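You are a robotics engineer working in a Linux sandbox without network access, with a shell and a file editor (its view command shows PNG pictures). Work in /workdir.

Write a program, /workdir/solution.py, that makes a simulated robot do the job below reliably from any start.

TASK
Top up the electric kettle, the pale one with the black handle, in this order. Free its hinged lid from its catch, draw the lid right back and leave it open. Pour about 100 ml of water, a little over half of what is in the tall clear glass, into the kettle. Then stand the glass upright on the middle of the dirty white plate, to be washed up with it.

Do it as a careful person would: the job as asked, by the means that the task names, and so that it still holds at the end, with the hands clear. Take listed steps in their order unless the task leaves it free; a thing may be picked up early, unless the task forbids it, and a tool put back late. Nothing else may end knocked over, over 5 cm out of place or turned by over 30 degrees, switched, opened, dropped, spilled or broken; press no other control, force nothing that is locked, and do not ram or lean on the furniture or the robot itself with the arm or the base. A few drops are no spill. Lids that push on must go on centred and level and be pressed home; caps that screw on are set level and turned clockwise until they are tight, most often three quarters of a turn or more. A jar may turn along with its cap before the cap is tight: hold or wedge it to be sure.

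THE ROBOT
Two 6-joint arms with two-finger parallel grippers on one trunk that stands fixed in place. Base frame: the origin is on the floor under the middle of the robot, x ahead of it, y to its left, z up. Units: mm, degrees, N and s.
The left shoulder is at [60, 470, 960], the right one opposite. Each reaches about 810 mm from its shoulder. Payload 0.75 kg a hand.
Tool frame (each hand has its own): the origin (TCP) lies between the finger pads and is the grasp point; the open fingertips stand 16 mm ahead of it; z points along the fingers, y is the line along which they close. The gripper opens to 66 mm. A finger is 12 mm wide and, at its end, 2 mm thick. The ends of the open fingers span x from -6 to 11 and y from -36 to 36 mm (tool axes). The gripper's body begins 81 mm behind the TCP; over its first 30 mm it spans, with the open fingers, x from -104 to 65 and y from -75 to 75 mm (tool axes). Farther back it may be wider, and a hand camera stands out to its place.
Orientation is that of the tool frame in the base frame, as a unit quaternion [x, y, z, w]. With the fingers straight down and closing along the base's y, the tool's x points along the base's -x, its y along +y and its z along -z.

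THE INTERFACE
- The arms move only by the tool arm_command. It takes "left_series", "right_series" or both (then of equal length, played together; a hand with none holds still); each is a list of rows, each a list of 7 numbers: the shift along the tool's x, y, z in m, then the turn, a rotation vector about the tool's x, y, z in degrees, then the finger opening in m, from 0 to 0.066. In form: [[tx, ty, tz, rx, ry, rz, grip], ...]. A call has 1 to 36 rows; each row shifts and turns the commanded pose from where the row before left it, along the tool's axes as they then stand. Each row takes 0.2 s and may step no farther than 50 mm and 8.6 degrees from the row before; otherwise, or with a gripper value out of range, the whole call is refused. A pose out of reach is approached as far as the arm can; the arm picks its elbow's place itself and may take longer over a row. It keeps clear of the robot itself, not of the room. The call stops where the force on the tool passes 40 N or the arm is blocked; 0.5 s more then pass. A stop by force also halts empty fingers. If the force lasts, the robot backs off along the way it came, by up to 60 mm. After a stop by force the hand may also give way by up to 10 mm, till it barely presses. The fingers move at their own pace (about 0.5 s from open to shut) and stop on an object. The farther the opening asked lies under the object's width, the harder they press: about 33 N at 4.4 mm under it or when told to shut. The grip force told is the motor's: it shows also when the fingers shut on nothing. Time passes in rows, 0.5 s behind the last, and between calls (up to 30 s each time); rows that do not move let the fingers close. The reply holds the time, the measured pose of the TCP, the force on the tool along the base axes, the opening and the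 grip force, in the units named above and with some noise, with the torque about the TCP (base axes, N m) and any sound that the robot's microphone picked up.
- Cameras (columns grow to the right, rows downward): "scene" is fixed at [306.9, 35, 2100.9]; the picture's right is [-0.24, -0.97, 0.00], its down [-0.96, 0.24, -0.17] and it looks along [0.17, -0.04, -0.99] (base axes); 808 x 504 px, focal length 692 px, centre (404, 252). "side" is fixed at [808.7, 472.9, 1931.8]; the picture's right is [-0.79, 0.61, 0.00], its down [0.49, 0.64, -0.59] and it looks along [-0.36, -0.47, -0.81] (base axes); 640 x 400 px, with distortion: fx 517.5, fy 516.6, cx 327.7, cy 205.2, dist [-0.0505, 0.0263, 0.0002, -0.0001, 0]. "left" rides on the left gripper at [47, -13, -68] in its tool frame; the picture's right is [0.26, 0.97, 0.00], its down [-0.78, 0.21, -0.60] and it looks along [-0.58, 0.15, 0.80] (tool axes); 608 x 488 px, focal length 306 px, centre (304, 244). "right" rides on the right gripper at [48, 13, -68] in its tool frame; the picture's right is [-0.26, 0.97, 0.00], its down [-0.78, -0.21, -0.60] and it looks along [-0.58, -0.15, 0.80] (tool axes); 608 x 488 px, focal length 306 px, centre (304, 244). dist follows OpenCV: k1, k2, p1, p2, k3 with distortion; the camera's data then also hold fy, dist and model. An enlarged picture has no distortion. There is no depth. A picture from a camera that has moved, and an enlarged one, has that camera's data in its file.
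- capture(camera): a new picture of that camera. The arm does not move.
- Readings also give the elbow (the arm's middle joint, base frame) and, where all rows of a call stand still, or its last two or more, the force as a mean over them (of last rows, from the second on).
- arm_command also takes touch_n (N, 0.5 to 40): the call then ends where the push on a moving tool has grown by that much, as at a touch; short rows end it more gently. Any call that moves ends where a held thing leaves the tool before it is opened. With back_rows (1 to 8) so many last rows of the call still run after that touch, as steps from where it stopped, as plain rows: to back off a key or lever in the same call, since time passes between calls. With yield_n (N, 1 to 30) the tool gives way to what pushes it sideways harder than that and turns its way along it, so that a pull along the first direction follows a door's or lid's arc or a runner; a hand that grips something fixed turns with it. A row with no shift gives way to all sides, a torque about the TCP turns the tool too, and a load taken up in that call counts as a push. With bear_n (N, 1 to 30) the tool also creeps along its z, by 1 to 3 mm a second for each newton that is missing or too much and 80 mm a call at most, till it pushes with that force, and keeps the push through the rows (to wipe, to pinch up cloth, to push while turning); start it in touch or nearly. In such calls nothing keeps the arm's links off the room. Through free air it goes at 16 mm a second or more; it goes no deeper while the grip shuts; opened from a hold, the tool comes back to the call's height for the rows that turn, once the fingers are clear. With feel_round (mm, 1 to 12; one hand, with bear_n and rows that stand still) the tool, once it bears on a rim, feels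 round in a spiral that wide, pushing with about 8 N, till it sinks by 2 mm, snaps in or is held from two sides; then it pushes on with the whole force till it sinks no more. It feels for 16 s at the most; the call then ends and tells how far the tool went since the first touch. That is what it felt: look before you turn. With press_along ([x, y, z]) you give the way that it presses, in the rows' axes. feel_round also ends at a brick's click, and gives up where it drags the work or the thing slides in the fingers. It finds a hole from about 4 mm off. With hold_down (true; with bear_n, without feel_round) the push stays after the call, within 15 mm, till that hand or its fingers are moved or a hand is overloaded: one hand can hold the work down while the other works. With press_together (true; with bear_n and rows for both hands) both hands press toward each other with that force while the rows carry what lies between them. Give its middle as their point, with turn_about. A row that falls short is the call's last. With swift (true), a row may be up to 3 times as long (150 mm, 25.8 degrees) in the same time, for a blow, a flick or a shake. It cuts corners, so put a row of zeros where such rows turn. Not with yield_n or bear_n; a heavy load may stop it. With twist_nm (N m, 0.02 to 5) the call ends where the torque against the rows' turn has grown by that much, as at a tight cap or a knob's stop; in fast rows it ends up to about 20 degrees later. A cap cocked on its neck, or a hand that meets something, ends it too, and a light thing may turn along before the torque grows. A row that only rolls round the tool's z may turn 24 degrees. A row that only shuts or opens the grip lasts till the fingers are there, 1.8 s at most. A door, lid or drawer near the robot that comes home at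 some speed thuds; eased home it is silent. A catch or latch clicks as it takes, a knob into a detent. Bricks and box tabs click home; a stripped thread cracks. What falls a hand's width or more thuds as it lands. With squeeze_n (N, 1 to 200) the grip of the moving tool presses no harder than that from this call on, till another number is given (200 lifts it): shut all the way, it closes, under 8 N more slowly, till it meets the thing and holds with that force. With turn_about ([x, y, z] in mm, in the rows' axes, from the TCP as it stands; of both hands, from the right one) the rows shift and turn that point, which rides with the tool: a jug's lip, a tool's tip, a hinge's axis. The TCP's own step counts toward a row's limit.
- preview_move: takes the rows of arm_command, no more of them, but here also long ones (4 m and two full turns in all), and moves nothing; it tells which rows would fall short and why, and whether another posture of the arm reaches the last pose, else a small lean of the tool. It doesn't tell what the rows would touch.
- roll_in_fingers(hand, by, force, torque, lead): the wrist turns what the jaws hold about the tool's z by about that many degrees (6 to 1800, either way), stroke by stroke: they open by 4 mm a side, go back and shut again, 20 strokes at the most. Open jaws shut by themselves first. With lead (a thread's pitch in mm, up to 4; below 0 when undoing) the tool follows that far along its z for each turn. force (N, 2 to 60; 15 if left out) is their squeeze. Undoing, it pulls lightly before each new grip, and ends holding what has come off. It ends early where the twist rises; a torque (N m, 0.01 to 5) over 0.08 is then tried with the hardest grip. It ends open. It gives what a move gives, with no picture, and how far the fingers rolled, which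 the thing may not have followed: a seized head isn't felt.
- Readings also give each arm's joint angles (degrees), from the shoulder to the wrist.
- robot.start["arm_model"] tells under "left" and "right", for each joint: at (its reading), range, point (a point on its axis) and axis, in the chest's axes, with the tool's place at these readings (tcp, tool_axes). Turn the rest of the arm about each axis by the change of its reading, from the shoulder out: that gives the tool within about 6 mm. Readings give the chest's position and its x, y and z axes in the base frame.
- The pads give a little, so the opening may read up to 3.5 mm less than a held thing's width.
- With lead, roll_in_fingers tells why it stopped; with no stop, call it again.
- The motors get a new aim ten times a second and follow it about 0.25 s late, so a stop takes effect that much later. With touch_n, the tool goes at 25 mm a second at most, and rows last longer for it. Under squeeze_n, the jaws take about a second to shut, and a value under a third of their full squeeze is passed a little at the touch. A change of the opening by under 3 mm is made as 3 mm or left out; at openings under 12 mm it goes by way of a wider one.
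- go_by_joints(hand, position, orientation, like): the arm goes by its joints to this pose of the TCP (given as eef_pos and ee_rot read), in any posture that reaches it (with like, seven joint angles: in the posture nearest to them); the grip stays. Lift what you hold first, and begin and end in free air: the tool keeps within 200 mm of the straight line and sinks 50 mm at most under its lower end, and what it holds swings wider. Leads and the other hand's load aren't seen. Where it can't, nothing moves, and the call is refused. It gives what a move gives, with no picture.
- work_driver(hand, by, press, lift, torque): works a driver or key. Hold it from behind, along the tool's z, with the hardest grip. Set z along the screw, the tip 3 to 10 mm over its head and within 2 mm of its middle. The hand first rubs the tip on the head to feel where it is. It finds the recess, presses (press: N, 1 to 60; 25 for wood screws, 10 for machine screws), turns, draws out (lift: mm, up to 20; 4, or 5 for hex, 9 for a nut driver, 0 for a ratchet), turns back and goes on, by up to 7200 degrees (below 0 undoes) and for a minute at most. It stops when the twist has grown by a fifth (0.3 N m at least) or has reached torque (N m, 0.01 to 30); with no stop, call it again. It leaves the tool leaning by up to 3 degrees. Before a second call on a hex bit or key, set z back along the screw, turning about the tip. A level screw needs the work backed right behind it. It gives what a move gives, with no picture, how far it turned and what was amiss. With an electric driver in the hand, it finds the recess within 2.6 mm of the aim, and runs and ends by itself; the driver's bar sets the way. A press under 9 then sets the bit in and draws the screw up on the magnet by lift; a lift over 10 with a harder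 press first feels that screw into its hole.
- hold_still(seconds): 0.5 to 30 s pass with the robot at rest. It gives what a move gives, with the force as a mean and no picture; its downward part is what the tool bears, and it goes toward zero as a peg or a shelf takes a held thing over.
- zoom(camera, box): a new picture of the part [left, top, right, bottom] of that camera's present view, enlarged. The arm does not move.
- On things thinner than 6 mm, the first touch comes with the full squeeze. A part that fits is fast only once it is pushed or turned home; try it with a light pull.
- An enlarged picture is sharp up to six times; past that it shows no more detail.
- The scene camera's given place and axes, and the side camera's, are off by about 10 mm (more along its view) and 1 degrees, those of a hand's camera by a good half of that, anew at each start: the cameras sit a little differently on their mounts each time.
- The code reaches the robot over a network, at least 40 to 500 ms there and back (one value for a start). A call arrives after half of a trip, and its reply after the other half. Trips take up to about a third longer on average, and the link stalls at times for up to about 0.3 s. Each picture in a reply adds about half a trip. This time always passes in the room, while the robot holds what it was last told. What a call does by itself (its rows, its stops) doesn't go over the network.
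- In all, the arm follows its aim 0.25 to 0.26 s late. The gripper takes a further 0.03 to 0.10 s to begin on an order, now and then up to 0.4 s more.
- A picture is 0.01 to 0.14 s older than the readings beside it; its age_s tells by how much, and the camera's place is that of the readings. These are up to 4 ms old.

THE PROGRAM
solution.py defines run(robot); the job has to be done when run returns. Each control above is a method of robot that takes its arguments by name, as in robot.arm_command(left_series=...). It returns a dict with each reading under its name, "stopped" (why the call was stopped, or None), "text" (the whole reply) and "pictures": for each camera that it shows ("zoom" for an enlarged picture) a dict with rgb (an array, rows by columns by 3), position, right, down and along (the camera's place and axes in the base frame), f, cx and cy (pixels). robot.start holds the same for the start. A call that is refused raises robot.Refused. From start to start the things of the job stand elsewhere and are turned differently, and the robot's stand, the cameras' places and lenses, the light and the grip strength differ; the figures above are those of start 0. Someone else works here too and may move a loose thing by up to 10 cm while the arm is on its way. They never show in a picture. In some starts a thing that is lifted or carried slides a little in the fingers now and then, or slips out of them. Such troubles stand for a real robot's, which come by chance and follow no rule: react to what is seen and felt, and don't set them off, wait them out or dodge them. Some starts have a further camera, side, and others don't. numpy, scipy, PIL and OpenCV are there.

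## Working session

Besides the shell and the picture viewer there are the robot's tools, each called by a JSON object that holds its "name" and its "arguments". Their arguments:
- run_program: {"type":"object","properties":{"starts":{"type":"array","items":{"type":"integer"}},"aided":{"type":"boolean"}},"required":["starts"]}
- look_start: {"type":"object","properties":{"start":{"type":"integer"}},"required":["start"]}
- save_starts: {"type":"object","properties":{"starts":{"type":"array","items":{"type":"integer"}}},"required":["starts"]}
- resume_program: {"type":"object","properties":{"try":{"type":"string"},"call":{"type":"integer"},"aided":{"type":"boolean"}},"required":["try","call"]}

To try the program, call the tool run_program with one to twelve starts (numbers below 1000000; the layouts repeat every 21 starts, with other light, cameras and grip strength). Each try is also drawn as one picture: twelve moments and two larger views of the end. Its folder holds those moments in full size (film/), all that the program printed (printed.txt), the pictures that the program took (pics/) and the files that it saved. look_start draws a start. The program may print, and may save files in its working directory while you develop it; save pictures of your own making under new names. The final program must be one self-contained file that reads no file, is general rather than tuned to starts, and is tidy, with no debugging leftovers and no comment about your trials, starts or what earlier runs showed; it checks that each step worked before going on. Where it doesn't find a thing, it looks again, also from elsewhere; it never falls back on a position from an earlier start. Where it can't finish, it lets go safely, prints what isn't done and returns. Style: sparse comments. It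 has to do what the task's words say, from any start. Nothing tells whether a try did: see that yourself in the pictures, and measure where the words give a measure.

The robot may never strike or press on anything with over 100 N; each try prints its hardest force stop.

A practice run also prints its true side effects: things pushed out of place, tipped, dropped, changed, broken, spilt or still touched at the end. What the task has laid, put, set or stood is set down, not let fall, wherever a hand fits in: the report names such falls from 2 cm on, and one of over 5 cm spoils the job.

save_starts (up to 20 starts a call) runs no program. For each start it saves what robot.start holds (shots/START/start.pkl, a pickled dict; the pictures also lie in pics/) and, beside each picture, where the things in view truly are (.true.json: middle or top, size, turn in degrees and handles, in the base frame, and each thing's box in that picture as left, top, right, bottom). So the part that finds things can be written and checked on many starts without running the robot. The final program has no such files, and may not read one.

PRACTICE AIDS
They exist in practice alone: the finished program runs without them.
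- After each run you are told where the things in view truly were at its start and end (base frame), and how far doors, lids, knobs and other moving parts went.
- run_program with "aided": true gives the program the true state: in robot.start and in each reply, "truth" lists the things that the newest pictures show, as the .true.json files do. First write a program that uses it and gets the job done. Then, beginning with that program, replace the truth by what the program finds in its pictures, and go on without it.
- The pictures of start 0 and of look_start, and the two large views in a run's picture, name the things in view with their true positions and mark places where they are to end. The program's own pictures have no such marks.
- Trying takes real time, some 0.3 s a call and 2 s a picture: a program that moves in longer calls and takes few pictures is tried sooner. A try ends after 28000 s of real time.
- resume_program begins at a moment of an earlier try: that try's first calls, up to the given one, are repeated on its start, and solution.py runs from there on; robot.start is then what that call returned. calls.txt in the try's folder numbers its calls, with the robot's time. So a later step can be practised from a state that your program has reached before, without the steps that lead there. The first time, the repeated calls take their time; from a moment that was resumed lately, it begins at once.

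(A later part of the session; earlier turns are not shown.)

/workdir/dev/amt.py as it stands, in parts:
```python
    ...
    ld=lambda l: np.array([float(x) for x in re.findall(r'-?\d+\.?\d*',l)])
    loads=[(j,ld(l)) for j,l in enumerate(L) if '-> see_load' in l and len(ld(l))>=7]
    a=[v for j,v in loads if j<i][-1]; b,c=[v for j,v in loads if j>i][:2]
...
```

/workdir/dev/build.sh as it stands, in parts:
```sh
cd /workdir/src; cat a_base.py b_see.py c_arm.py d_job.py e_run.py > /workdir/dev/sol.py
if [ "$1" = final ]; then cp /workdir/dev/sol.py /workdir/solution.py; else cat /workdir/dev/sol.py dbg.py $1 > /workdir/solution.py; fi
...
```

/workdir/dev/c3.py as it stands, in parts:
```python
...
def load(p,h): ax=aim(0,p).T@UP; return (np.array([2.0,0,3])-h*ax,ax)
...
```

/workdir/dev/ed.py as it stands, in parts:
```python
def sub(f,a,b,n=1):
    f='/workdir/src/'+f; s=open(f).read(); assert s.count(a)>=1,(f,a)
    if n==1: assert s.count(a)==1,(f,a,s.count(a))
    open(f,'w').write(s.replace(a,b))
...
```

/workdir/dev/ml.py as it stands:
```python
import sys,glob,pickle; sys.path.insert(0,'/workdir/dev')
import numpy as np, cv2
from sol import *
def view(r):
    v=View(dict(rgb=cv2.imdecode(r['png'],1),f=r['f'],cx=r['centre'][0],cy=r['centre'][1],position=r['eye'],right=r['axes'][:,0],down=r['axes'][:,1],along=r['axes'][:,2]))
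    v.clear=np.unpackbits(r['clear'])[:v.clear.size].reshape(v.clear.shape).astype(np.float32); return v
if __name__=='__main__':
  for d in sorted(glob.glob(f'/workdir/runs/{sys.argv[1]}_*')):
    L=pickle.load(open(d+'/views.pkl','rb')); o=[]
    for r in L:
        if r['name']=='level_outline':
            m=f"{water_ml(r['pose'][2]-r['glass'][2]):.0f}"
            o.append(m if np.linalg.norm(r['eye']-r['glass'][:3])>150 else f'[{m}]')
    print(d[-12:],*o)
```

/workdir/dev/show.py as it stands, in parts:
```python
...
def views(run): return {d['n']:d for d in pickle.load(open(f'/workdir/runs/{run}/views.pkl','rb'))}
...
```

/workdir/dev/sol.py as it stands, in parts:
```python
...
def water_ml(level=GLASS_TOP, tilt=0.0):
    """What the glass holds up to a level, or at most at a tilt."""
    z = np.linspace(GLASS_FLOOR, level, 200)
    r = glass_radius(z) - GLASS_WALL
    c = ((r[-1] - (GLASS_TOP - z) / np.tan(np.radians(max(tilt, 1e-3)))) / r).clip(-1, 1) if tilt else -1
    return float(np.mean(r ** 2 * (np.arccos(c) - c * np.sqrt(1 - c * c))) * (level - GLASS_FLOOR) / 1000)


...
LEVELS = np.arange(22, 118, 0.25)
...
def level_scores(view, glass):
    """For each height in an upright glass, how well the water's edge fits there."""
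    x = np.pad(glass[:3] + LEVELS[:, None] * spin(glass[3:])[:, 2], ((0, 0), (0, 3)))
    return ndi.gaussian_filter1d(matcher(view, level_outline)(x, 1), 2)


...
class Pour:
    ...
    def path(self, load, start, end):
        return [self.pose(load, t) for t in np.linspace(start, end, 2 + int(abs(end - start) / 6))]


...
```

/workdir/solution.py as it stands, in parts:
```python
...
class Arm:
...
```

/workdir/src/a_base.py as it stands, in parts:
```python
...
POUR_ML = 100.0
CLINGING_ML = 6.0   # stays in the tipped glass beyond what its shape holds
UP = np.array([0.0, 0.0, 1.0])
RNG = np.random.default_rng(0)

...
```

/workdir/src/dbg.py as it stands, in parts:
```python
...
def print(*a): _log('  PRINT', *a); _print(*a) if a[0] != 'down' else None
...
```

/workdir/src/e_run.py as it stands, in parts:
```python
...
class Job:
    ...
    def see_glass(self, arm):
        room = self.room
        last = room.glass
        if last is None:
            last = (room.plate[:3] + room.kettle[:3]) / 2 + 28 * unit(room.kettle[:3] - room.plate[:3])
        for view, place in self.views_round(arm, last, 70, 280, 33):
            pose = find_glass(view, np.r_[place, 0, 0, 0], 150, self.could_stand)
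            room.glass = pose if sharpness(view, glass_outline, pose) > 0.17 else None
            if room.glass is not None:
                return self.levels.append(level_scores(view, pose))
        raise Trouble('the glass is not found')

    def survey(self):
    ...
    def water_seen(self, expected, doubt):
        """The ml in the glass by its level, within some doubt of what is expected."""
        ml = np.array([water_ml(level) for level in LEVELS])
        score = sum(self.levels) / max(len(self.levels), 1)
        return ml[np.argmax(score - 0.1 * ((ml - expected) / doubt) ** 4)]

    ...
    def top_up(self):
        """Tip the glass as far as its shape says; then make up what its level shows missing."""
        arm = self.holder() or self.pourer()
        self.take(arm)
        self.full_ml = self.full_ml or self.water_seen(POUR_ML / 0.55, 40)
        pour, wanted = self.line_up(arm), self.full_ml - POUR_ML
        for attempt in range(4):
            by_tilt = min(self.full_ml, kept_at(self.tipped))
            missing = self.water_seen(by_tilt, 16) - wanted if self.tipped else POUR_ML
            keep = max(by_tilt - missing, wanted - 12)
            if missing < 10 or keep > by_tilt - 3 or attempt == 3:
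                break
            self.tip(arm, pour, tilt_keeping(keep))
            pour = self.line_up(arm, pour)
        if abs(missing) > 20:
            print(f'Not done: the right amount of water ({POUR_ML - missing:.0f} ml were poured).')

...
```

View /workdir/pics/z.png

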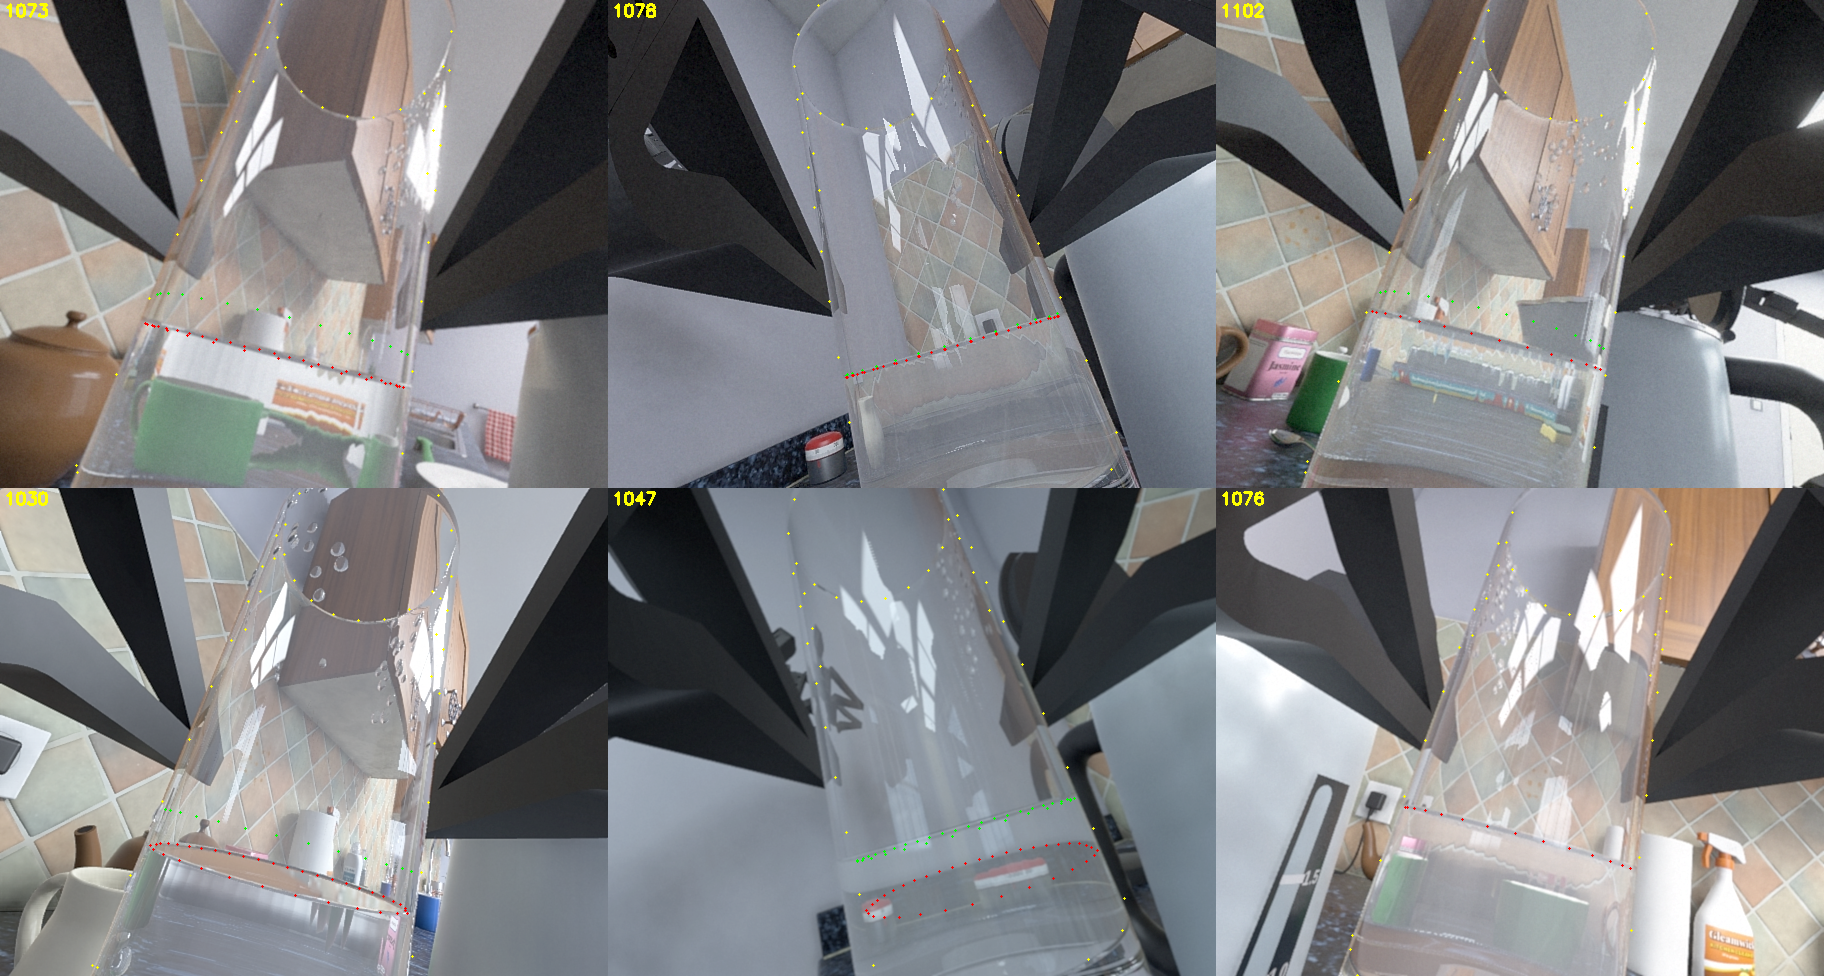

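```bash
cd /workdir; for r in 035_start1073 030_start1012 031_start1030 030_start1021 035_start1078 035_start1076; do echo == $r; awk '/^(grasp|tip|line_up|set_down)/{print $1,$2} /see_load/{print} /level/{print}' runs/$r/log.txt | tr -d '()[]' | sed 's/-> see_load//' | awk '/^set_down/&&t{exit} /^tip/{t=1} {print}' | tail -14; done
```

```text
== 035_start1073
    2. , -0. ,  5.2, -55.3,   0.2, -15. , 60.1
line_up left
    2.7, -0. ,  5.7, -55.3,   0.3, -14.9, 60.1
    1.7, -0. ,  5.5, -55.3,   0.2, -15. , 60.1
    1.6, -0. ,  5.3, -55.4,  -0. , -14.6, 60.1
   1.7, 0.1, 5.1, -55.5,  -0.4, -14.2, 60.1
    1.9, -0.2,  5.7, -55.2,   0.6, -15.4, 60.1
   -2. ,  0.5,  5.9, -55.7,  -0. , -13.6, 60.1
   -2. ,  0.5,  5.8, -55.7,  -0. , -13.6, 60.1
tip left
    1.4, -0.2,  5.3, -55.4,  -0.1, -14.7, 60.1
line_up left
  #61 level 42.0 ml 71.3 score 0.44
   -1. ,  0. ,  5.9, -55.6,   0.2, -14. , 60.1
== 030_start1012
    2.3, -0.2,  6.4, -55.3,  -0.2, -14.9, 60.9
    2.2, -0.2,  6.4, -55.3,  -0.1, -15.1, 60.9
line_up left
    2.3, -0.2,  6.2, -55.4,  -0.1, -14.6, 60.9
   -4.2,  0.1,  5.9, -56. ,   0.2, -11.9, 60.9
   -4.1,  0.4,  5.1, -56.1,   0.1, -11.5, 60.9
   -3.7,  0. ,  5.8, -56. ,   0.4, -12.2, 60.9
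   -4.7, -0.1,  6.1, -56.2,   0.2, -11.4, 60.9
   -4.6, -0.1,  6.2, -56.1,   0.1, -11.4, 60.9
tip left
    1.1, -0.3,  6.5, -55.4,  -0.1, -14.7, 60.9
line_up left
  #58 level 38.8 ml 63.2 score 0.47
   -4.1,  0.1,  5.7, -56. ,   0.3, -12. , 60.9
== 031_start1030
grasp left
   1.4, 0.1, 4.2, -55.8,  -0.4, -13.1, 60.3
   2. , 0.4, 4.7, -55.7,  -0.5, -13.5, 60.3
line_up left
   0.6, 1.2, 6. , -55.5,   0.4, -14.2, 60.3
   -1.1,  1. ,  4.3, -56. ,  -0.4, -12.3, 60.3
   -1.8,  0.4,  4.4, -56. ,  -0.2, -12.2, 60.3
   -2.5,  0.3,  4. , -56. ,   0.3, -12. , 60.3
   -2.5,  0.3,  4. , -56. ,   0.3, -12. , 60.3
tip left
   2.5, 0. , 3.8, -55.5,   0. , -14.2, 60.3
line_up left
  #111 level 38.2 ml 62.0 score 0.47
   -1.8,  0.1,  3.6, -56. ,   0.4, -12.2, 60.3
== 030_start1021
    2.2, -0.3,  5.2, -55.7,  -0.4, -13.5, 60.6
    1.5, -0.4,  4.7, -55.7,   0.3, -13.4, 60.6
line_up left
    4.4, -1.8,  2.1, -55.7,   0.5, -13.4, 60.3
    3.3, -0.3,  4.2, -55.4,  -0. , -14.6, 60.3
    3.5, -0.4,  3.8, -55.5,  -0. , -14.2, 60.3
   5.2, 0. , 3. , -55.6,  -0. , -14. , 60.3
    2.9, -0.2,  3.9, -55.5,   0.8, -14. , 60.3
    2.9, -0.3,  3.9, -55.6,   0.8, -14. , 60.3
tip left
    6.4, -0.3,  5.3, -55.2,   0.2, -15.5, 60.3
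line_up left
  #59 level 40.5 ml 67.6 score 0.46
   4.1, 0.2, 5.1, -55.3,   0.3, -15. , 60.3
== 035_start1078
grasp right
    2.5, -0.1,  3.9, -55.3,  -0. , -15. , 60.8
    2.6, -0.2,  4.2, -55.4,  -0.5, -14.6, 60.8
line_up right
    2.4, -0.3,  3.9, -55.4,  -0.1, -14.6, 60.8
   2.9, 0.1, 4.1, -55.4,   0.2, -14.4, 60.8
   2.6, 0. , 4.3, -55.4,   0.2, -14.5, 60.8
    2.7, -0.1,  4.2, -55.4,  -0.3, -14.7, 60.8
    2.6, -0.1,  4.1, -55.4,  -0.4, -14.6, 60.8
tip right
    2.3, -0.3,  4.4, -55.3,  -0. , -15. , 60.8
line_up right
  #56 level 41.5 ml 70.1 score 0.33
    2.6, -0.2,  4. , -55.4,  -0.3, -14.6, 60.6
== 035_start1076
  #19 level 83.2 ml 175.3 score 0.46
  #30 level 83.2 ml 175.3 score 0.37
grasp left
    3.1, -0.3,  3.7, -55.5,   0.1, -14.2, 60.5
    3.1, -0.3,  3.7, -55.5,   0. , -14.3, 60.5
line_up left
    3.1, -0.3,  4.3, -55.5,  -0.1, -14.2, 60.5
    2.8, -0.6,  3.9, -55.7,  -0.2, -13.6, 60.5
    2.8, -0.6,  4. , -55.6,  -0.2, -13.7, 60.5
tip left
    1.6, -0.4,  3.5, -55.7,  -0.1, -13.6, 60.5
line_up left
  #51 level 43.2 ml 74.4 score 0.34
    4.4, -0.7,  4.5, -55.5,  -0.2, -14.3, 60.5
```

```bash
cd /workdir/dev; cat > ih3.py <<'E'
import sys,glob,pickle; sys.path.insert(0,'/workdir/dev')
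import numpy as np, cv2
from sol import *
from ml import view
rows=[];keep=[]
for d in sorted(glob.glob('/workdir/runs/03[0-9]_*')):
    try: L=pickle.load(open(d+'/views.pkl','rb'))
    except Exception: continue
    lv=[r for r in L if r['name']=='level_outline']
    near=[i for i,r in enumerate(lv) if np.linalg.norm(r['eye']-r['glass'][:3])<150]
    if len(near)!=1: continue
    after=[r['pose'][2]-r['glass'][2] for r in lv[near[-1]+1:]]
    before=[r['pose'][2]-r['glass'][2] for r in lv[:near[0]]]
    before=[b for b in before if 80<b<88]
    if not after: continue
    r=lv[near[0]]
    held=[h for h in L if h['name']=='held_outline' and h['n']<r['n']]
    tilted=[i for i,h in enumerate(held) if np.linalg.norm(h['pose'][3:5])>30]
    pre=held[tilted[-1]-1]
    s=level_scores(view(pre),pre['pose']); full=np.median(before); true=np.median(after)
    m=np.abs(LEVELS-full)<10; rf=LEVELS[m][s[m].argmax()]
    s2=level_scores(view(r),r['glass']); m=np.abs(LEVELS-true+2)<8; ra=LEVELS[m][s2[m].argmax()]
    rows.append((rf-full,ra-true)); keep.append(dict(run=d[14:],pre=pre,post=r,full=full,true=true))
    print(d[14:],f'{rf-full:5.1f} {ra-true:5.1f}  {s.max():.2f} {LEVELS[s.argmax()]-full:5.1f}')
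a=np.array(rows); print(a.mean(0),a.std(0),np.corrcoef(a.T)[0,1],(a[:,1]-a[:,0]).mean(),(a[:,1]-a[:,0]).std())
pickle.dump(keep,open('inhand.pkl','wb'))
E
python3 ih3.py
```

```text
030_start1012  -5.5  -6.4  0.43  -5.5
030_start1013  -2.9  -3.9  0.34  -2.9
030_start1014  -0.6  -2.0  0.30  -0.6
030_start1015  -3.8  -3.5  0.31  -3.8
030_start1016   2.2  -1.8  0.33   2.2
030_start1017  -0.8  -1.6  0.38  -0.8
030_start1018  -3.5  -3.4  0.50  -3.5
030_start1019  -5.2  -3.5  0.37  -5.2
030_start1020  -2.2  -3.0  0.35  -2.2
030_start1021  -7.0  -5.8  0.41  -7.0
030_start1023  -0.6  -0.5  0.36  -0.6
031_start1025  -5.6  -2.8  0.40  -5.6
031_start1026  -1.6  -0.2  0.31  -1.6
031_start1027  -2.9  -3.5  0.29  -2.9
031_start1028  -1.5  -0.8  0.33  -1.5
031_start1029  -3.4  -0.6  0.39  -3.4
031_start1030  -7.2  -7.2  0.40  -7.2
031_start1031  -4.2  -4.1  0.36  -4.2
031_start1032  -8.9  -1.0  0.40 -19.9
031_start1033  -2.1  -2.1  0.33  -2.1
031_start1034  -0.5  -2.1  0.37  -0.5
031_start1035  -2.8  -1.5  0.37  -2.8
032_start63  -1.5  -5.5  0.35  -1.5
032_start70  -2.8  -2.5  0.31  -2.8
032_start72   1.0  -3.9  0.32   1.0
033_start1036  -4.6  -4.0  0.35  -4.6
033_start1037   0.5  -0.5  0.37   0.5
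033_start1038  -2.4  -3.6  0.30  -2.4
033_start1039  -2.6  -3.2  0.44  -2.6
033_start1040  -2.6  -4.9  0.40  -2.6
033_start1041  -3.5  -3.5  0.35  -3.5
033_start1042  -4.1  -3.9  0.39  -4.1
033_start1043  -1.9  -2.1  0.39  -1.9
033_start1044  -1.0  -0.8  0.31  -1.0
033_start1047   0.2   0.8  0.30   0.2
033_start1049  -1.5  -2.5  0.29  -1.5
034_start1045  -3.2  -5.5  0.46  -3.2
034_start1046   3.5  -3.4  0.33   3.5
034_start1050  -1.1  -0.8  0.36  -1.1
034_start1051  -6.2  -5.2  0.43  -6.2
034_start1052  -4.8  -4.9  0.50  -4.8
034_start1053  -2.1  -0.6  0.35  -2.1
034_start1054  -5.9  -5.5  0.36  -5.9
034_start1055  -0.8  -3.9  0.33  -0.8
034_start1056   0.1  -1.0  0.39   0.1
034_start1060  -3.4  -1.5  0.39  -3.4
034_start1068   0.8   1.0  0.28   0.8
034_start1070  -0.8  -0.2  0.37  -0.8
035_start1071  -3.8  -4.5  0.36  -3.8
035_start1072  -2.0  -2.5  0.39  -2.0
035_start1073  -2.8  -6.1  0.40  -2.8
035_start1074  -2.5  -2.2  0.38  -2.5
035_start1075  -4.6  -3.0  0.42  -4.6
035_start1076  -0.8   0.0  0.35  -0.8
035_start1077  -1.4  -0.6  0.37 -52.4
035_start1078  -0.2  -0.5  0.29  -0.2
035_start1081  -1.2  -1.4  0.45  -1.2
035_start1090  -1.0  -2.5  0.29  -1.0
035_start1091  -5.8  -3.2  0.37  -5.8
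035_start1102  -1.2  -4.6  0.41  -1.2
[-2.475      -2.73541667] [2.31658423 1.8885747 ] 0.5200902004276268 -0.2604166666666667 2.0934286652257557
```

```bash
cd /workdir/dev; cat > ih4.py <<'E'
import sys,pickle; sys.path.insert(0,'/workdir/dev')
import numpy as np
from sol import *
from ml import view
O=pickle.load(open('inhand.pkl','rb'))
ml=np.array([water_ml(l) for l in LEVELS])
S=[level_scores(view(o['post']),o['post']['glass']-[0,0,2.6,0,0,0]) for o in O]
T=np.array([water_ml(o['true']) for o in O]); F=np.array([water_ml(o['full']) for o in O])
for doubt in (16,20,24,28):
    def est(s,e): return ml[np.argmax(s-0.1*((ml-e)/doubt)**4)]
    r=np.array([est(s,76.5) for s in S]); e=r-T
    print('doubt',doubt,'err mean %.1f sd %.1f min %.1f max %.1f'%(e.mean(),e.std(),e.min(),e.max()), 'offsets:',[(d,int(100*np.mean([abs(est(s,t-d)-t)<10 for s,t in zip(S,T)]))) for d in (-25,-15,0,15,20,25,30)])
    for thr,gain in ((10,1),(10,.8),(12,1),(12,.8),(8,.7)):
        miss=r-(F-100); extra=np.where(miss>=thr,np.minimum(12,gain*miss),0); p=F-T+extra
        print('   thr',thr,gain,'trig',int((extra>0).sum()),'poured mean %.1f sd %.1f min %.0f max %.0f'%(p.mean(),p.std(),p.min(),p.max()), np.round(p[extra>0]), np.round((F-T)[extra>0]))
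p=F-T; print('as is mean %.1f sd %.1f min %.0f max %.0f'%(p.mean(),p.std(),p.min(),p.max()))
E
python3 ih4.py
```

```text
doubt 16 err mean -0.3 sd 4.6 min -11.8 max 9.3 offsets: [(-25, 6), (-15, 86), (0, 98), (15, 70), (20, 45), (25, 11), (30, 0)]
   thr 10 1 trig 3 poured mean 99.7 sd 4.5 min 90 max 113 [ 98. 103.  94.] [87. 92. 82.]
   thr 10 0.8 trig 3 poured mean 99.6 sd 4.5 min 90 max 113 [ 96. 101.  92.] [87. 92. 82.]
   thr 12 1 trig 1 poured mean 99.3 sd 4.9 min 87 max 113 [94.] [82.]
   thr 12 0.8 trig 1 poured mean 99.3 sd 4.9 min 87 max 113 [92.] [82.]
   thr 8 0.7 trig 6 poured mean 99.8 sd 4.5 min 90 max 113 [103. 102.  95. 100. 100.  91.] [97. 96. 87. 93. 92. 82.]
doubt 20 err mean -0.3 sd 4.6 min -11.8 max 9.3 offsets: [(-25, 40), (-15, 95), (0, 98), (15, 83), (20, 66), (25, 31), (30, 10)]
   thr 10 1 trig 3 poured mean 99.7 sd 4.5 min 90 max 113 [ 98. 103.  94.] [87. 92. 82.]
   thr 10 0.8 trig 3 poured mean 99.6 sd 4.5 min 90 max 113 [ 96. 101.  92.] [87. 92. 82.]
   thr 12 1 trig 1 poured mean 99.3 sd 4.9 min 87 max 113 [94.] [82.]
   thr 12 0.8 trig 1 poured mean 99.3 sd 4.9 min 87 max 113 [92.] [82.]
   thr 8 0.7 trig 6 poured mean 99.8 sd 4.5 min 90 max 113 [103. 102.  95. 100. 100.  91.] [97. 96. 87. 93. 92. 82.]
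doubt 24 err mean -0.3 sd 4.6 min -11.8 max 9.3 offsets: [(-25, 71), (-15, 98), (0, 98), (15, 88), (20, 75), (25, 60), (30, 25)]
   thr 10 1 trig 3 poured mean 99.7 sd 4.5 min 90 max 113 [ 98. 103.  94.] [87. 92. 82.]
   thr 10 0.8 trig 3 poured mean 99.6 sd 4.5 min 90 max 113 [ 96. 101.  92.] [87. 92. 82.]
   thr 12 1 trig 1 poured mean 99.3 sd 4.9 min 87 max 113 [94.] [82.]
   thr 12 0.8 trig 1 poured mean 99.3 sd 4.9 min 87 max 113 [92.] [82.]
   thr 8 0.7 trig 6 poured mean 99.8 sd 4.5 min 90 max 113 [103. 102.  95. 100. 100.  91.] [97. 96. 87. 93. 92. 82.]
doubt 28 err mean -0.3 sd 4.6 min -11.8 max 9.3 offsets: [(-25, 93), (-15, 98), (0, 98), (15, 88), (20, 85), (25, 70), (30, 56)]
   thr 10 1 trig 3 poured mean 99.7 sd 4.5 min 90 max 113 [ 98. 103.  94.] [87. 92. 82.]
   thr 10 0.8 trig 3 poured mean 99.6 sd 4.5 min 90 max 113 [ 96. 101.  92.] [87. 92. 82.]
   thr 12 1 trig 1 poured mean 99.3 sd 4.9 min 87 max 113 [94.] [82.]
   thr 12 0.8 trig 1 poured mean 99.3 sd 4.9 min 87 max 113 [92.] [82.]
   thr 8 0.7 trig 6 poured mean 99.8 sd 4.5 min 90 max 113 [103. 102.  95. 100. 100.  91.] [97. 96. 87. 93. 92. 82.]
as is mean 99.1 sd 5.3 min 82 max 113
```

```bash
cd /workdir; cp -r src src_v35; python3 - <<'E'
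import sys; sys.path.insert(0,'/workdir/dev')
from ed import *
sub('a_base.py', "CLINGING_ML = 6.0   # stays in the tipped glass beyond what its shape holds\n", "CLINGING_ML = 6.0   # stays in the tipped glass beyond what its shape holds\nSIDE_LEVEL = 2.6    # the water's level reads that much lower in the hand than from above\n")
sub('e_run.py', "                self.levels.append(level_scores(view, pose))\n\n    def take", "                self.levels.append(level_scores(view, pose - np.pad(SIDE_LEVEL * UP, (0, 3))))\n\n    def take")
sub('e_run.py', "self.water_seen(by_tilt, 16)", "self.water_seen(by_tilt, 22)")
E
cat dev/ed.py dev/build.sh; grep -n "SIDE_LEVEL\|by_tilt" src/*.py; ls dev
```

```text
def sub(f,a,b,n=1):
    f='/workdir/src/'+f; s=open(f).read(); assert s.count(a)>=1,(f,a)
    if n==1: assert s.count(a)==1,(f,a,s.count(a))
    open(f,'w').write(s.replace(a,b))
def between(f,a,b,new):
    f='/workdir/src/'+f; s=open(f).read(); assert s.count(a)==1,(f,a,s.count(a)); i=s.index(a); j=s.index(b,i+1) if b else len(s)
    open(f,'w').write(s[:i]+new+s[j:])
cd /workdir/src; cat a_base.py b_see.py c_arm.py d_job.py e_run.py > /workdir/dev/sol.py
if [ "$1" = final ]; then cp /workdir/dev/sol.py /workdir/solution.py; else cat /workdir/dev/sol.py dbg.py $1 > /workdir/solution.py; fi
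python3 -m py_compile /workdir/solution.py
src/a_base.py:21:SIDE_LEVEL = 2.6    # the water's level reads that much lower in the hand than from above
src/e_run.py:207:                self.levels.append(level_scores(view, pose - np.pad(SIDE_LEVEL * UP, (0, 3))))
src/e_run.py:421:            by_tilt = min(self.full_ml, kept_at(self.tipped))
src/e_run.py:422:            missing = self.water_seen(by_tilt, 22) - wanted if self.tipped else POUR_ML
src/e_run.py:423:            keep = max(by_tilt - missing, wanted - 12)
src/e_run.py:424:            if missing < 10 or keep > by_tilt - 3 or attempt == 3:
amt.py
build.sh
c1.py
c2.py
c3.py
c4.py
cal.pkl
calsim.py
data.py
dry.py
dry1.txt
e1.py
e2.py
e3.py
e4.py
ed.py
fing.py
fixdata.pkl
fixdata.py
fixfit.py
g1.py
h0.py
h1.py
h2.py
h3.py
h4.py
held.pkl
ih2.py
ih3.py
ih4.py
inhand.pkl
inhand.py
j1.py
j2.py
k1.py
k10.py
k11.py
k12.py
k13.py
k2.py
k3.py
k4.pkl
k4.py
k5.pkl
k5.py
k6.pkl
k6.py
k7.npy
k7.py
k8.pkl
k8.py
k9.pkl
k9.py
kdata.py
kin.py
kviews.pkl
kx.pkl
lat.py
lat2.py
lg.sh
lifts.py
loads.py
m0.txt
m1.py
m1.txt
m2.py
m3.py
mc1.py
mc2.py
mc3.py
mc4.py
ml.py
ml2.py
mont.py
mv.py
o1.txt
o2.txt
off.py
p1.py
rec.py
rec2.py
rec3.py
rectg.py
see.py
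show.py
sol.py
t1.py
t10.py
t2.py
t3.py
t4.py
t5.py
t6.py
t7.py
t8.py
t9.py
viz.py
vp.py
x25.py
x_joint.py
x_lid.py
x_moved.py
x_short.py
x_stall.py
```

```bash
cd /workdir; cat > dev/x_tilt.py <<'E'

_tilt = Arm.tilt
Arm.tilt = lambda self: _tilt(self) + 3.2 * (_tilt(self) > 40)
E
sh dev/build.sh /workdir/dev/x_tilt.py; tail -3 solution.py
```

```text
_tilt = Arm.tilt
Arm.tilt = lambda self: _tilt(self) + 3.2 * (_tilt(self) > 40)
```

{"name": "run_program", "arguments": {"starts": [1073,1076,1078,1091,1081,1074]}}

```text
start 1073: the program ran to its end; ended at 400 s after 230 calls; force stops 0; side effects: none; picture: runs/036_start1073/film.png
truly, at the start (base frame, mm): kettle lid middle [524.0, 277.0, 1109.0], turned to -0.0 degrees (shut 0.0, open 82.0); tall glass middle [577.0, -19.0, 985.0], turned 53.0 degrees; electric kettle middle [501.0, 260.0, 1008.0], turned -141.0 degrees; plate top [530.0, -270.0, 916.0], turned -90.0 degrees; kettle switch middle [422.0, 321.0, 932.0], turned to -0.0 degrees (shut 0.0, open 14.0); dinner plate middle [530.0, -270.0, 922.0], turned -90.0 degrees; dish brush middle [660.0, -455.0, 930.0], turned -82.0 degrees
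truly, at the end (base frame, mm): kettle lid middle [489.0, 246.0, 1166.0], turned to 81.8 degrees (shut 0.0, open 82.0); tall glass middle [527.0, -271.0, 991.0], turned 5.0 degrees; electric kettle middle [505.0, 261.0, 1008.0], turned -140.0 degrees; plate top [530.0, -270.0, 916.0], turned -90.0 degrees; kettle switch middle [425.0, 319.0, 932.0], turned to 0.0 degrees (shut 0.0, open 14.0); dinner plate middle [530.0, -270.0, 922.0], turned -90.0 degrees; dish brush middle [660.0, -455.0, 930.0], turned -82.0 degrees
truly, parts that move: kettle lid turns from 0 (shut) to 82 (open) degrees: -0 at the start, -0 to 82 on the way, 81.8 at the end; kettle switch turns from 0 (shut) to 14 (open) degrees: -0 at the start, -0 to -0 on the way, 0 at the end; cutlery drawer slides from 0 (shut) to 420 (open) mm: 0 at the start, 0 to 0 on the way, 0 at the end; dial turns from 0 (shut) to 355 (open) degrees: 0 at the start, 0 to 0 on the way, 0 at the end
swing_lid:l grasp:l 177ml tip:l 76ml(t78.3 m68) set_down:l grasp:r! grasp:r set_down:r

start 1076: the program ran to its end; ended at 389 s after 184 calls; force stops 0; side effects: none; picture: runs/036_start1076/film.png
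truly, at the start (base frame, mm): kettle lid middle [505.0, 238.0, 1109.0], turned to -0.0 degrees (shut 0.0, open 82.0); tall glass middle [623.0, -15.0, 985.0], turned -67.0 degrees; electric kettle middle [533.0, 241.0, 1008.0], turned 8.0 degrees; plate top [530.0, -270.0, 916.0], turned -90.0 degrees; dinner plate middle [530.0, -270.0, 922.0], turned -90.0 degrees; dish brush middle [660.0, -455.0, 930.0], turned -82.0 degrees
truly, at the end (base frame, mm): kettle lid middle [556.0, 245.0, 1166.0], turned to 81.8 degrees (shut 0.0, open 82.0); tall glass middle [530.0, -272.0, 991.0], turned -120.0 degrees; electric kettle middle [534.0, 241.0, 1008.0], turned 8.0 degrees; plate top [530.0, -270.0, 916.0], turned -90.0 degrees; dinner plate middle [530.0, -270.0, 922.0], turned -90.0 degrees; dish brush middle [660.0, -455.0, 930.0], turned -82.0 degrees
truly, parts that move: kettle lid turns from 0 (shut) to 82 (open) degrees: -0 at the start, -0 to 82 on the way, 81.8 at the end; kettle switch turns from 0 (shut) to 14 (open) degrees: -0 at the start, -0 to -0 on the way, 0 at the end; cutlery drawer slides from 0 (shut) to 420 (open) mm: 0 at the start, 0 to 0 on the way, 0 at the end
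swing_lid:l grasp:l 175ml tip:l 63ml(t78.1 m70) set_down:l grasp:r set_down:r

start 1078: the program ran to its end; ended at 304 s after 156 calls; force stops 0; side effects: none; picture: runs/036_start1078/film.png
truly, at the start (base frame, mm): kettle lid middle [367.0, 38.0, 1109.0], turned to -0.0 degrees (shut 0.0, open 82.0); tall glass middle [519.0, -167.0, 985.0], turned 144.0 degrees; electric kettle middle [390.0, 54.0, 1008.0], turned 37.0 degrees; plate top [430.0, -370.0, 916.0], turned -90.0 degrees; dinner plate middle [430.0, -370.0, 922.0], turned -90.0 degrees; dial middle [570.0, 570.0, 958.0], turned to 0.0 degrees (shut 0.0, open 355.0); dish brush middle [560.0, -555.0, 930.0], turned -82.0 degrees; kitchen timer middle [570.0, 570.0, 927.0], turned -65.0 degrees; fork middle [625.0, -555.0, 921.0], turned -87.0 degrees; cutlery drawer middle [489.0, -468.0, 774.0], slid to 0.0 (shut 0.0, open 420.0)
truly, at the end (base frame, mm): kettle lid middle [404.0, 68.0, 1166.0], turned to 82.0 degrees (shut 0.0, open 82.0); tall glass middle [429.0, -370.0, 991.0], turned 96.0 degrees; electric kettle middle [387.0, 54.0, 1008.0], turned 38.0 degrees; plate top [430.0, -370.0, 916.0], turned -90.0 degrees; dinner plate middle [430.0, -370.0, 922.0], turned -90.0 degrees; dial middle [570.0, 570.0, 958.0], turned to 0.0 degrees (shut 0.0, open 355.0); kitchen timer middle [570.0, 570.0, 927.0], turned -65.0 degrees; dish brush middle [560.0, -555.0, 930.0], turned -82.0 degrees; fork middle [625.0, -555.0, 921.0], turned -87.0 degrees
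truly, parts that move: kettle lid turns from 0 (shut) to 82 (open) degrees: -0 at the start, -0 to 82 on the way, 82 at the end; dial turns from 0 (shut) to 355 (open) degrees: 0 at the start, 0 to 0 on the way, 0 at the end; cutlery drawer slides from 0 (shut) to 420 (open) mm: 0 at the start, 0 to 0 on the way, 0 at the end; kettle switch turns from 0 (shut) to 14 (open) degrees: -0 at the start, -0 to -0 on the way, 0 at the end
swing_lid:l grasp:r 175ml tip:r 70ml(t78.1 m70) set_down:r

start 1091: the program ran to its end; ended at 352 s after 168 calls; force stops 0; side effects: none; picture: runs/036_start1091/film.png
truly, at the start (base frame, mm): kettle lid middle [382.0, 110.0, 1109.0], turned to -0.0 degrees (shut 0.0, open 82.0); tall glass middle [481.0, -110.0, 985.0], turned -89.0 degrees; electric kettle middle [410.0, 109.0, 1008.0], turned 1.0 degrees; plate top [430.0, -370.0, 916.0], turned -90.0 degrees; dinner plate middle [430.0, -370.0, 922.0], turned -90.0 degrees; dial middle [570.0, 570.0, 958.0], turned to 0.0 degrees (shut 0.0, open 355.0); dish brush middle [560.0, -555.0, 930.0], turned -82.0 degrees; kitchen timer middle [570.0, 570.0, 927.0], turned -65.0 degrees; fork middle [625.0, -555.0, 921.0], turned -87.0 degrees; cutlery drawer middle [489.0, -468.0, 774.0], slid to 0.0 (shut 0.0, open 420.0)
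truly, at the end (base frame, mm): kettle lid middle [432.0, 108.0, 1166.0], turned to 81.8 degrees (shut 0.0, open 82.0); tall glass middle [431.0, -371.0, 991.0], turned -142.0 degrees; electric kettle middle [411.0, 109.0, 1008.0], turned -3.0 degrees; plate top [430.0, -370.0, 916.0], turned -90.0 degrees; dinner plate middle [430.0, -370.0, 922.0], turned -90.0 degrees; dial middle [570.0, 570.0, 958.0], turned to 0.0 degrees (shut 0.0, open 355.0); dish brush middle [560.0, -555.0, 930.0], turned -82.0 degrees; kitchen timer middle [570.0, 570.0, 927.0], turned -65.0 degrees; fork middle [625.0, -555.0, 921.0], turned -87.0 degrees
truly, parts that move: kettle lid turns from 0 (shut) to 82 (open) degrees: -0 at the start, -0 to 82 on the way, 81.8 at the end; dial turns from 0 (shut) to 355 (open) degrees: 0 at the start, 0 to 0 on the way, 0 at the end; cutlery drawer slides from 0 (shut) to 420 (open) mm: 0 at the start, 0 to 0 on the way, 0 at the end; kettle switch turns from 0 (shut) to 14 (open) degrees: -0 at the start, -0 to -0 on the way, 0 at the end
swing_lid:l grasp:r 177ml tip:r 99ml(t78.0 m71) tip:r 78ml(t79.4 m59) set_down:r

start 1081: the program ran to its end; ended at 482 s after 252 calls; force stops 0; side effects: none; picture: runs/036_start1081/film.png
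truly, at the start (base frame, mm): kettle lid middle [366.0, 103.0, 1109.0], turned to -0.0 degrees (shut 0.0, open 82.0); tall glass middle [409.0, -119.0, 985.0], turned -71.0 degrees; electric kettle middle [338.0, 103.0, 1008.0], turned -178.0 degrees; plate top [430.0, -370.0, 916.0], turned -90.0 degrees; dinner plate middle [430.0, -370.0, 922.0], turned -90.0 degrees; dial middle [570.0, 570.0, 958.0], turned to 0.0 degrees (shut 0.0, open 355.0); kettle switch middle [310.0, 199.0, 932.0], turned to -0.0 degrees (shut 0.0, open 14.0); dish brush middle [560.0, -555.0, 930.0], turned -82.0 degrees; kitchen timer middle [570.0, 570.0, 927.0], turned -65.0 degrees; fork middle [625.0, -555.0, 921.0], turned -87.0 degrees; cutlery drawer middle [489.0, -468.0, 774.0], slid to 0.0 (shut 0.0, open 420.0)
truly, at the end (base frame, mm): kettle lid middle [317.0, 102.0, 1166.0], turned to 81.8 degrees (shut 0.0, open 82.0); tall glass middle [429.0, -372.0, 991.0], turned -68.0 degrees; electric kettle middle [338.0, 104.0, 1008.0], turned -176.0 degrees; plate top [430.0, -370.0, 916.0], turned -90.0 degrees; dinner plate middle [430.0, -370.0, 922.0], turned -90.0 degrees; dial middle [570.0, 570.0, 958.0], turned to 0.0 degrees (shut 0.0, open 355.0); dish brush middle [560.0, -555.0, 930.0], turned -82.0 degrees; kitchen timer middle [570.0, 570.0, 927.0], turned -65.0 degrees; kettle switch middle [308.0, 199.0, 932.0], turned to 0.0 degrees (shut 0.0, open 14.0); fork middle [625.0, -555.0, 921.0], turned -87.0 degrees
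truly, parts that move: kettle lid turns from 0 (shut) to 82 (open) degrees: -0 at the start, -0 to 82 on the way, 81.8 at the end; dial turns from 0 (shut) to 355 (open) degrees: 0 at the start, 0 to 0 on the way, 0 at the end; kettle switch turns from 0 (shut) to 14 (open) degrees: -0 at the start, -0 to -0 on the way, 0 at the end; cutlery drawer slides from 0 (shut) to 420 (open) mm: 0 at the start, 0 to 0 on the way, 0 at the end
swing_lid:l grasp:r set_down:r grasp:l 176ml tip:l 58ml(t78.2 m69) set_down:l grasp:r set_down:r

start 1074: the program ran to its end; ended at 387 s after 220 calls; force stops 0; side effects: none; picture: runs/036_start1074/film.png
truly, at the start (base frame, mm): kettle lid middle [585.0, 238.0, 1109.0], turned to -0.0 degrees (shut 0.0, open 82.0); tall glass middle [559.0, 33.0, 985.0], turned 123.0 degrees; electric kettle middle [609.0, 223.0, 1008.0], turned -30.0 degrees; plate top [580.0, -220.0, 916.0], turned -90.0 degrees; dinner plate middle [580.0, -220.0, 922.0], turned -90.0 degrees
truly, at the end (base frame, mm): kettle lid middle [632.0, 211.0, 1166.0], turned to 81.9 degrees (shut 0.0, open 82.0); tall glass middle [579.0, -221.0, 991.0], turned 99.0 degrees; electric kettle middle [612.0, 221.0, 1008.0], turned -30.0 degrees; plate top [580.0, -220.0, 916.0], turned -90.0 degrees
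truly, parts that move: kettle lid turns from 0 (shut) to 82 (open) degrees: -0 at the start, -0 to 82 on the way, 81.9 at the end; kettle switch turns from 0 (shut) to 14 (open) degrees: -0 at the start, -0 to -0 on the way, 0 at the end; dial turns from 0 (shut) to 355 (open) degrees: 0 at the start, 0 to 0 on the way, 0 at the end
swing_lid:l grasp:l! grasp:l 177ml tip:l 67ml(t77.8 m73) set_down:l grasp:r set_down:r
```

```bash
cd /workdir; python3 dev/ml.py 036; grep -h "level" runs/036_*/log.txt | head -40
```

```text
36_start1073 178 175 [130] 140 142 138
36_start1074 176 180 178 [106] 110 107
36_start1076 176 206 [106] 104 102
36_start1078 177 175 [110] 104
36_start1081 177 175 176 [115] 123 119
36_start1091 177 177 [99] [98] 92
  #19 level 84.2 ml 177.8 score 0.40
  #31 level 83.2 ml 175.3 score 0.40
  #58 level 65.5 ml 130.2 score 0.31
  #69 level 69.5 ml 140.3 score 0.43
  #82 level 70.0 ml 141.6 score 0.44
  #101 level 68.5 ml 137.8 score 0.76
  #19 level 83.5 ml 175.9 score 0.50
  #31 level 85.0 ml 179.8 score 0.47
  #44 level 84.5 ml 178.5 score 0.48
  #69 level 56.0 ml 106.3 score 0.31
  #80 level 57.5 ml 110.0 score 0.51
  #99 level 56.2 ml 106.9 score 0.75
  #19 level 83.5 ml 175.9 score 0.45
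  #30 level 95.2 ml 206.1 score 0.37
  #51 level 56.0 ml 106.3 score 0.29
  #60 level 55.2 ml 104.4 score 0.48
  #79 level 54.2 ml 101.9 score 0.74
  #19 level 83.8 ml 176.6 score 0.43
  #31 level 83.0 ml 174.6 score 0.48
  #56 level 57.5 ml 110.0 score 0.30
  #67 level 55.0 ml 103.7 score 0.76
  #19 level 83.8 ml 176.6 score 0.43
  #30 level 83.2 ml 175.3 score 0.45
  #49 level 83.5 ml 175.9 score 0.53
  #78 level 59.5 ml 115.0 score 0.43
  #93 level 62.5 ml 122.6 score 0.46
  #114 level 61.0 ml 118.8 score 0.75
  #19 level 83.8 ml 176.6 score 0.42
  #31 level 84.0 ml 177.2 score 0.44
  #54 level 53.0 ml 98.7 score 0.36
  #59 level 52.8 ml 98.1 score 0.36
  #70 level 50.5 ml 92.5 score 0.76
```

```bash
cd /workdir/dev; cat > ih5.py <<'E'
import sys,glob,pickle; sys.path.insert(0,'/workdir/dev')
import numpy as np, cv2
from sol import *
from ml import view
keep=[]
for d in sorted(glob.glob('/workdir/runs/03[0-9]_*')):
    try: L=pickle.load(open(d+'/views.pkl','rb'))
    except Exception: continue
    lv=[r for r in L if r['name']=='level_outline']
    near=[i for i,r in enumerate(lv) if np.linalg.norm(r['eye']-r['glass'][:3])<150]
    if not near: continue
    off=2.6 if '036_' in d else 0
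    after=[r['pose'][2]-r['glass'][2] for r in lv[near[-1]+1:]]
    if not after: continue
    true=np.median(after) if len(after)!=2 else np.mean(after)
    n0=lv[near[-1]]['n']
    for h in L:
        if h['name']=='held_outline' and h['n']>=n0-1 and np.linalg.norm(h['pose'][3:5])<6:
            s=level_scores(view(h),h['pose']-[0,0,2.6,0,0,0])
            keep.append(dict(run=d[14:],n=h['n'],first=h['n']==n0-1,s=s,true=true,eye=h['eye'][2]-h['pose'][2]))
pickle.dump(keep,open('inhand5.pkl','wb')); print(len(keep))
E
python3 ih5.py; cat > ih6.py <<'E'
import sys,pickle; sys.path.insert(0,'/workdir/dev')
import numpy as np
from sol import *
O=pickle.load(open('inhand5.pkl','rb')); ml=np.array([water_ml(l) for l in LEVELS])
for slope in (0,0.0003,0.0006,0.001):
    E=[]
    for o in O:
        pen=0.1*((76.5-ml).clip(0)/22)**4+slope*(ml-76.5).clip(0)+(ml>185)
        E.append(ml[np.argmax(o['s']-pen)]-water_ml(o['true']))
    E=np.array(E); f=np.array([o['first'] for o in O]); big=np.array([o['true']>52 for o in O])
    print(slope,len(E),'high>15',(E>15).sum(),'of first',(E[f]>15).sum(),'low<-15',(E<-15).sum(),'| underpoured views',big.sum(),'missed',(np.abs(E[big])>15).sum())
    if slope==0.0003: print([(o['run'][4:],o['n'],round(e),round(o['eye']),round(o['s'].max(),2)) for o,e in zip(O,E) if abs(e)>15])
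E
python3 ih6.py
```

```text
549
0 549 high>15 8 of first 0 low<-15 14 | underpoured views 44 missed 4
0.0003 549 high>15 3 of first 0 low<-15 16 | underpoured views 44 missed 4
[('start1012', 68, -18, 33, np.float64(0.39)), ('start1015', 65, -21, 29, np.float64(0.39)), ('start1018', 73, 30, 32, np.float64(0.28)), ('start1024', 81, -18, 56, np.float64(0.47)), ('start1028', 60, 19, 32, np.float64(0.43)), ('start1031', 73, -18, 32, np.float64(0.3)), ('start1031', 75, -20, 32, np.float64(0.42)), ('start63', 79, -16, 45, np.float64(0.48)), ('start70', 77, -19, 31, np.float64(0.37)), ('start72', 82, -17, 40, np.float64(0.41)), ('start1073', 69, -18, 41, np.float64(0.34)), ('start1102', 92, -17, 50, np.float64(0.41)), ('start1102', 94, -15, 52, np.float64(0.42)), ('start1102', 120, -15, 43, np.float64(0.36)), ('start1073', 79, -64, 99, np.float64(0.3)), ('start1074', 77, -45, 43, np.float64(0.33)), ('start1081', 90, -60, 42, np.float64(0.34)), ('start1081', 103, -32, 47, np.float64(0.32)), ('start1091', 62, 50, 60, np.float64(0.41))]
0.0006 549 high>15 3 of first 0 low<-15 16 | underpoured views 44 missed 4
0.001 549 high>15 3 of first 0 low<-15 18 | underpoured views 44 missed 5
```

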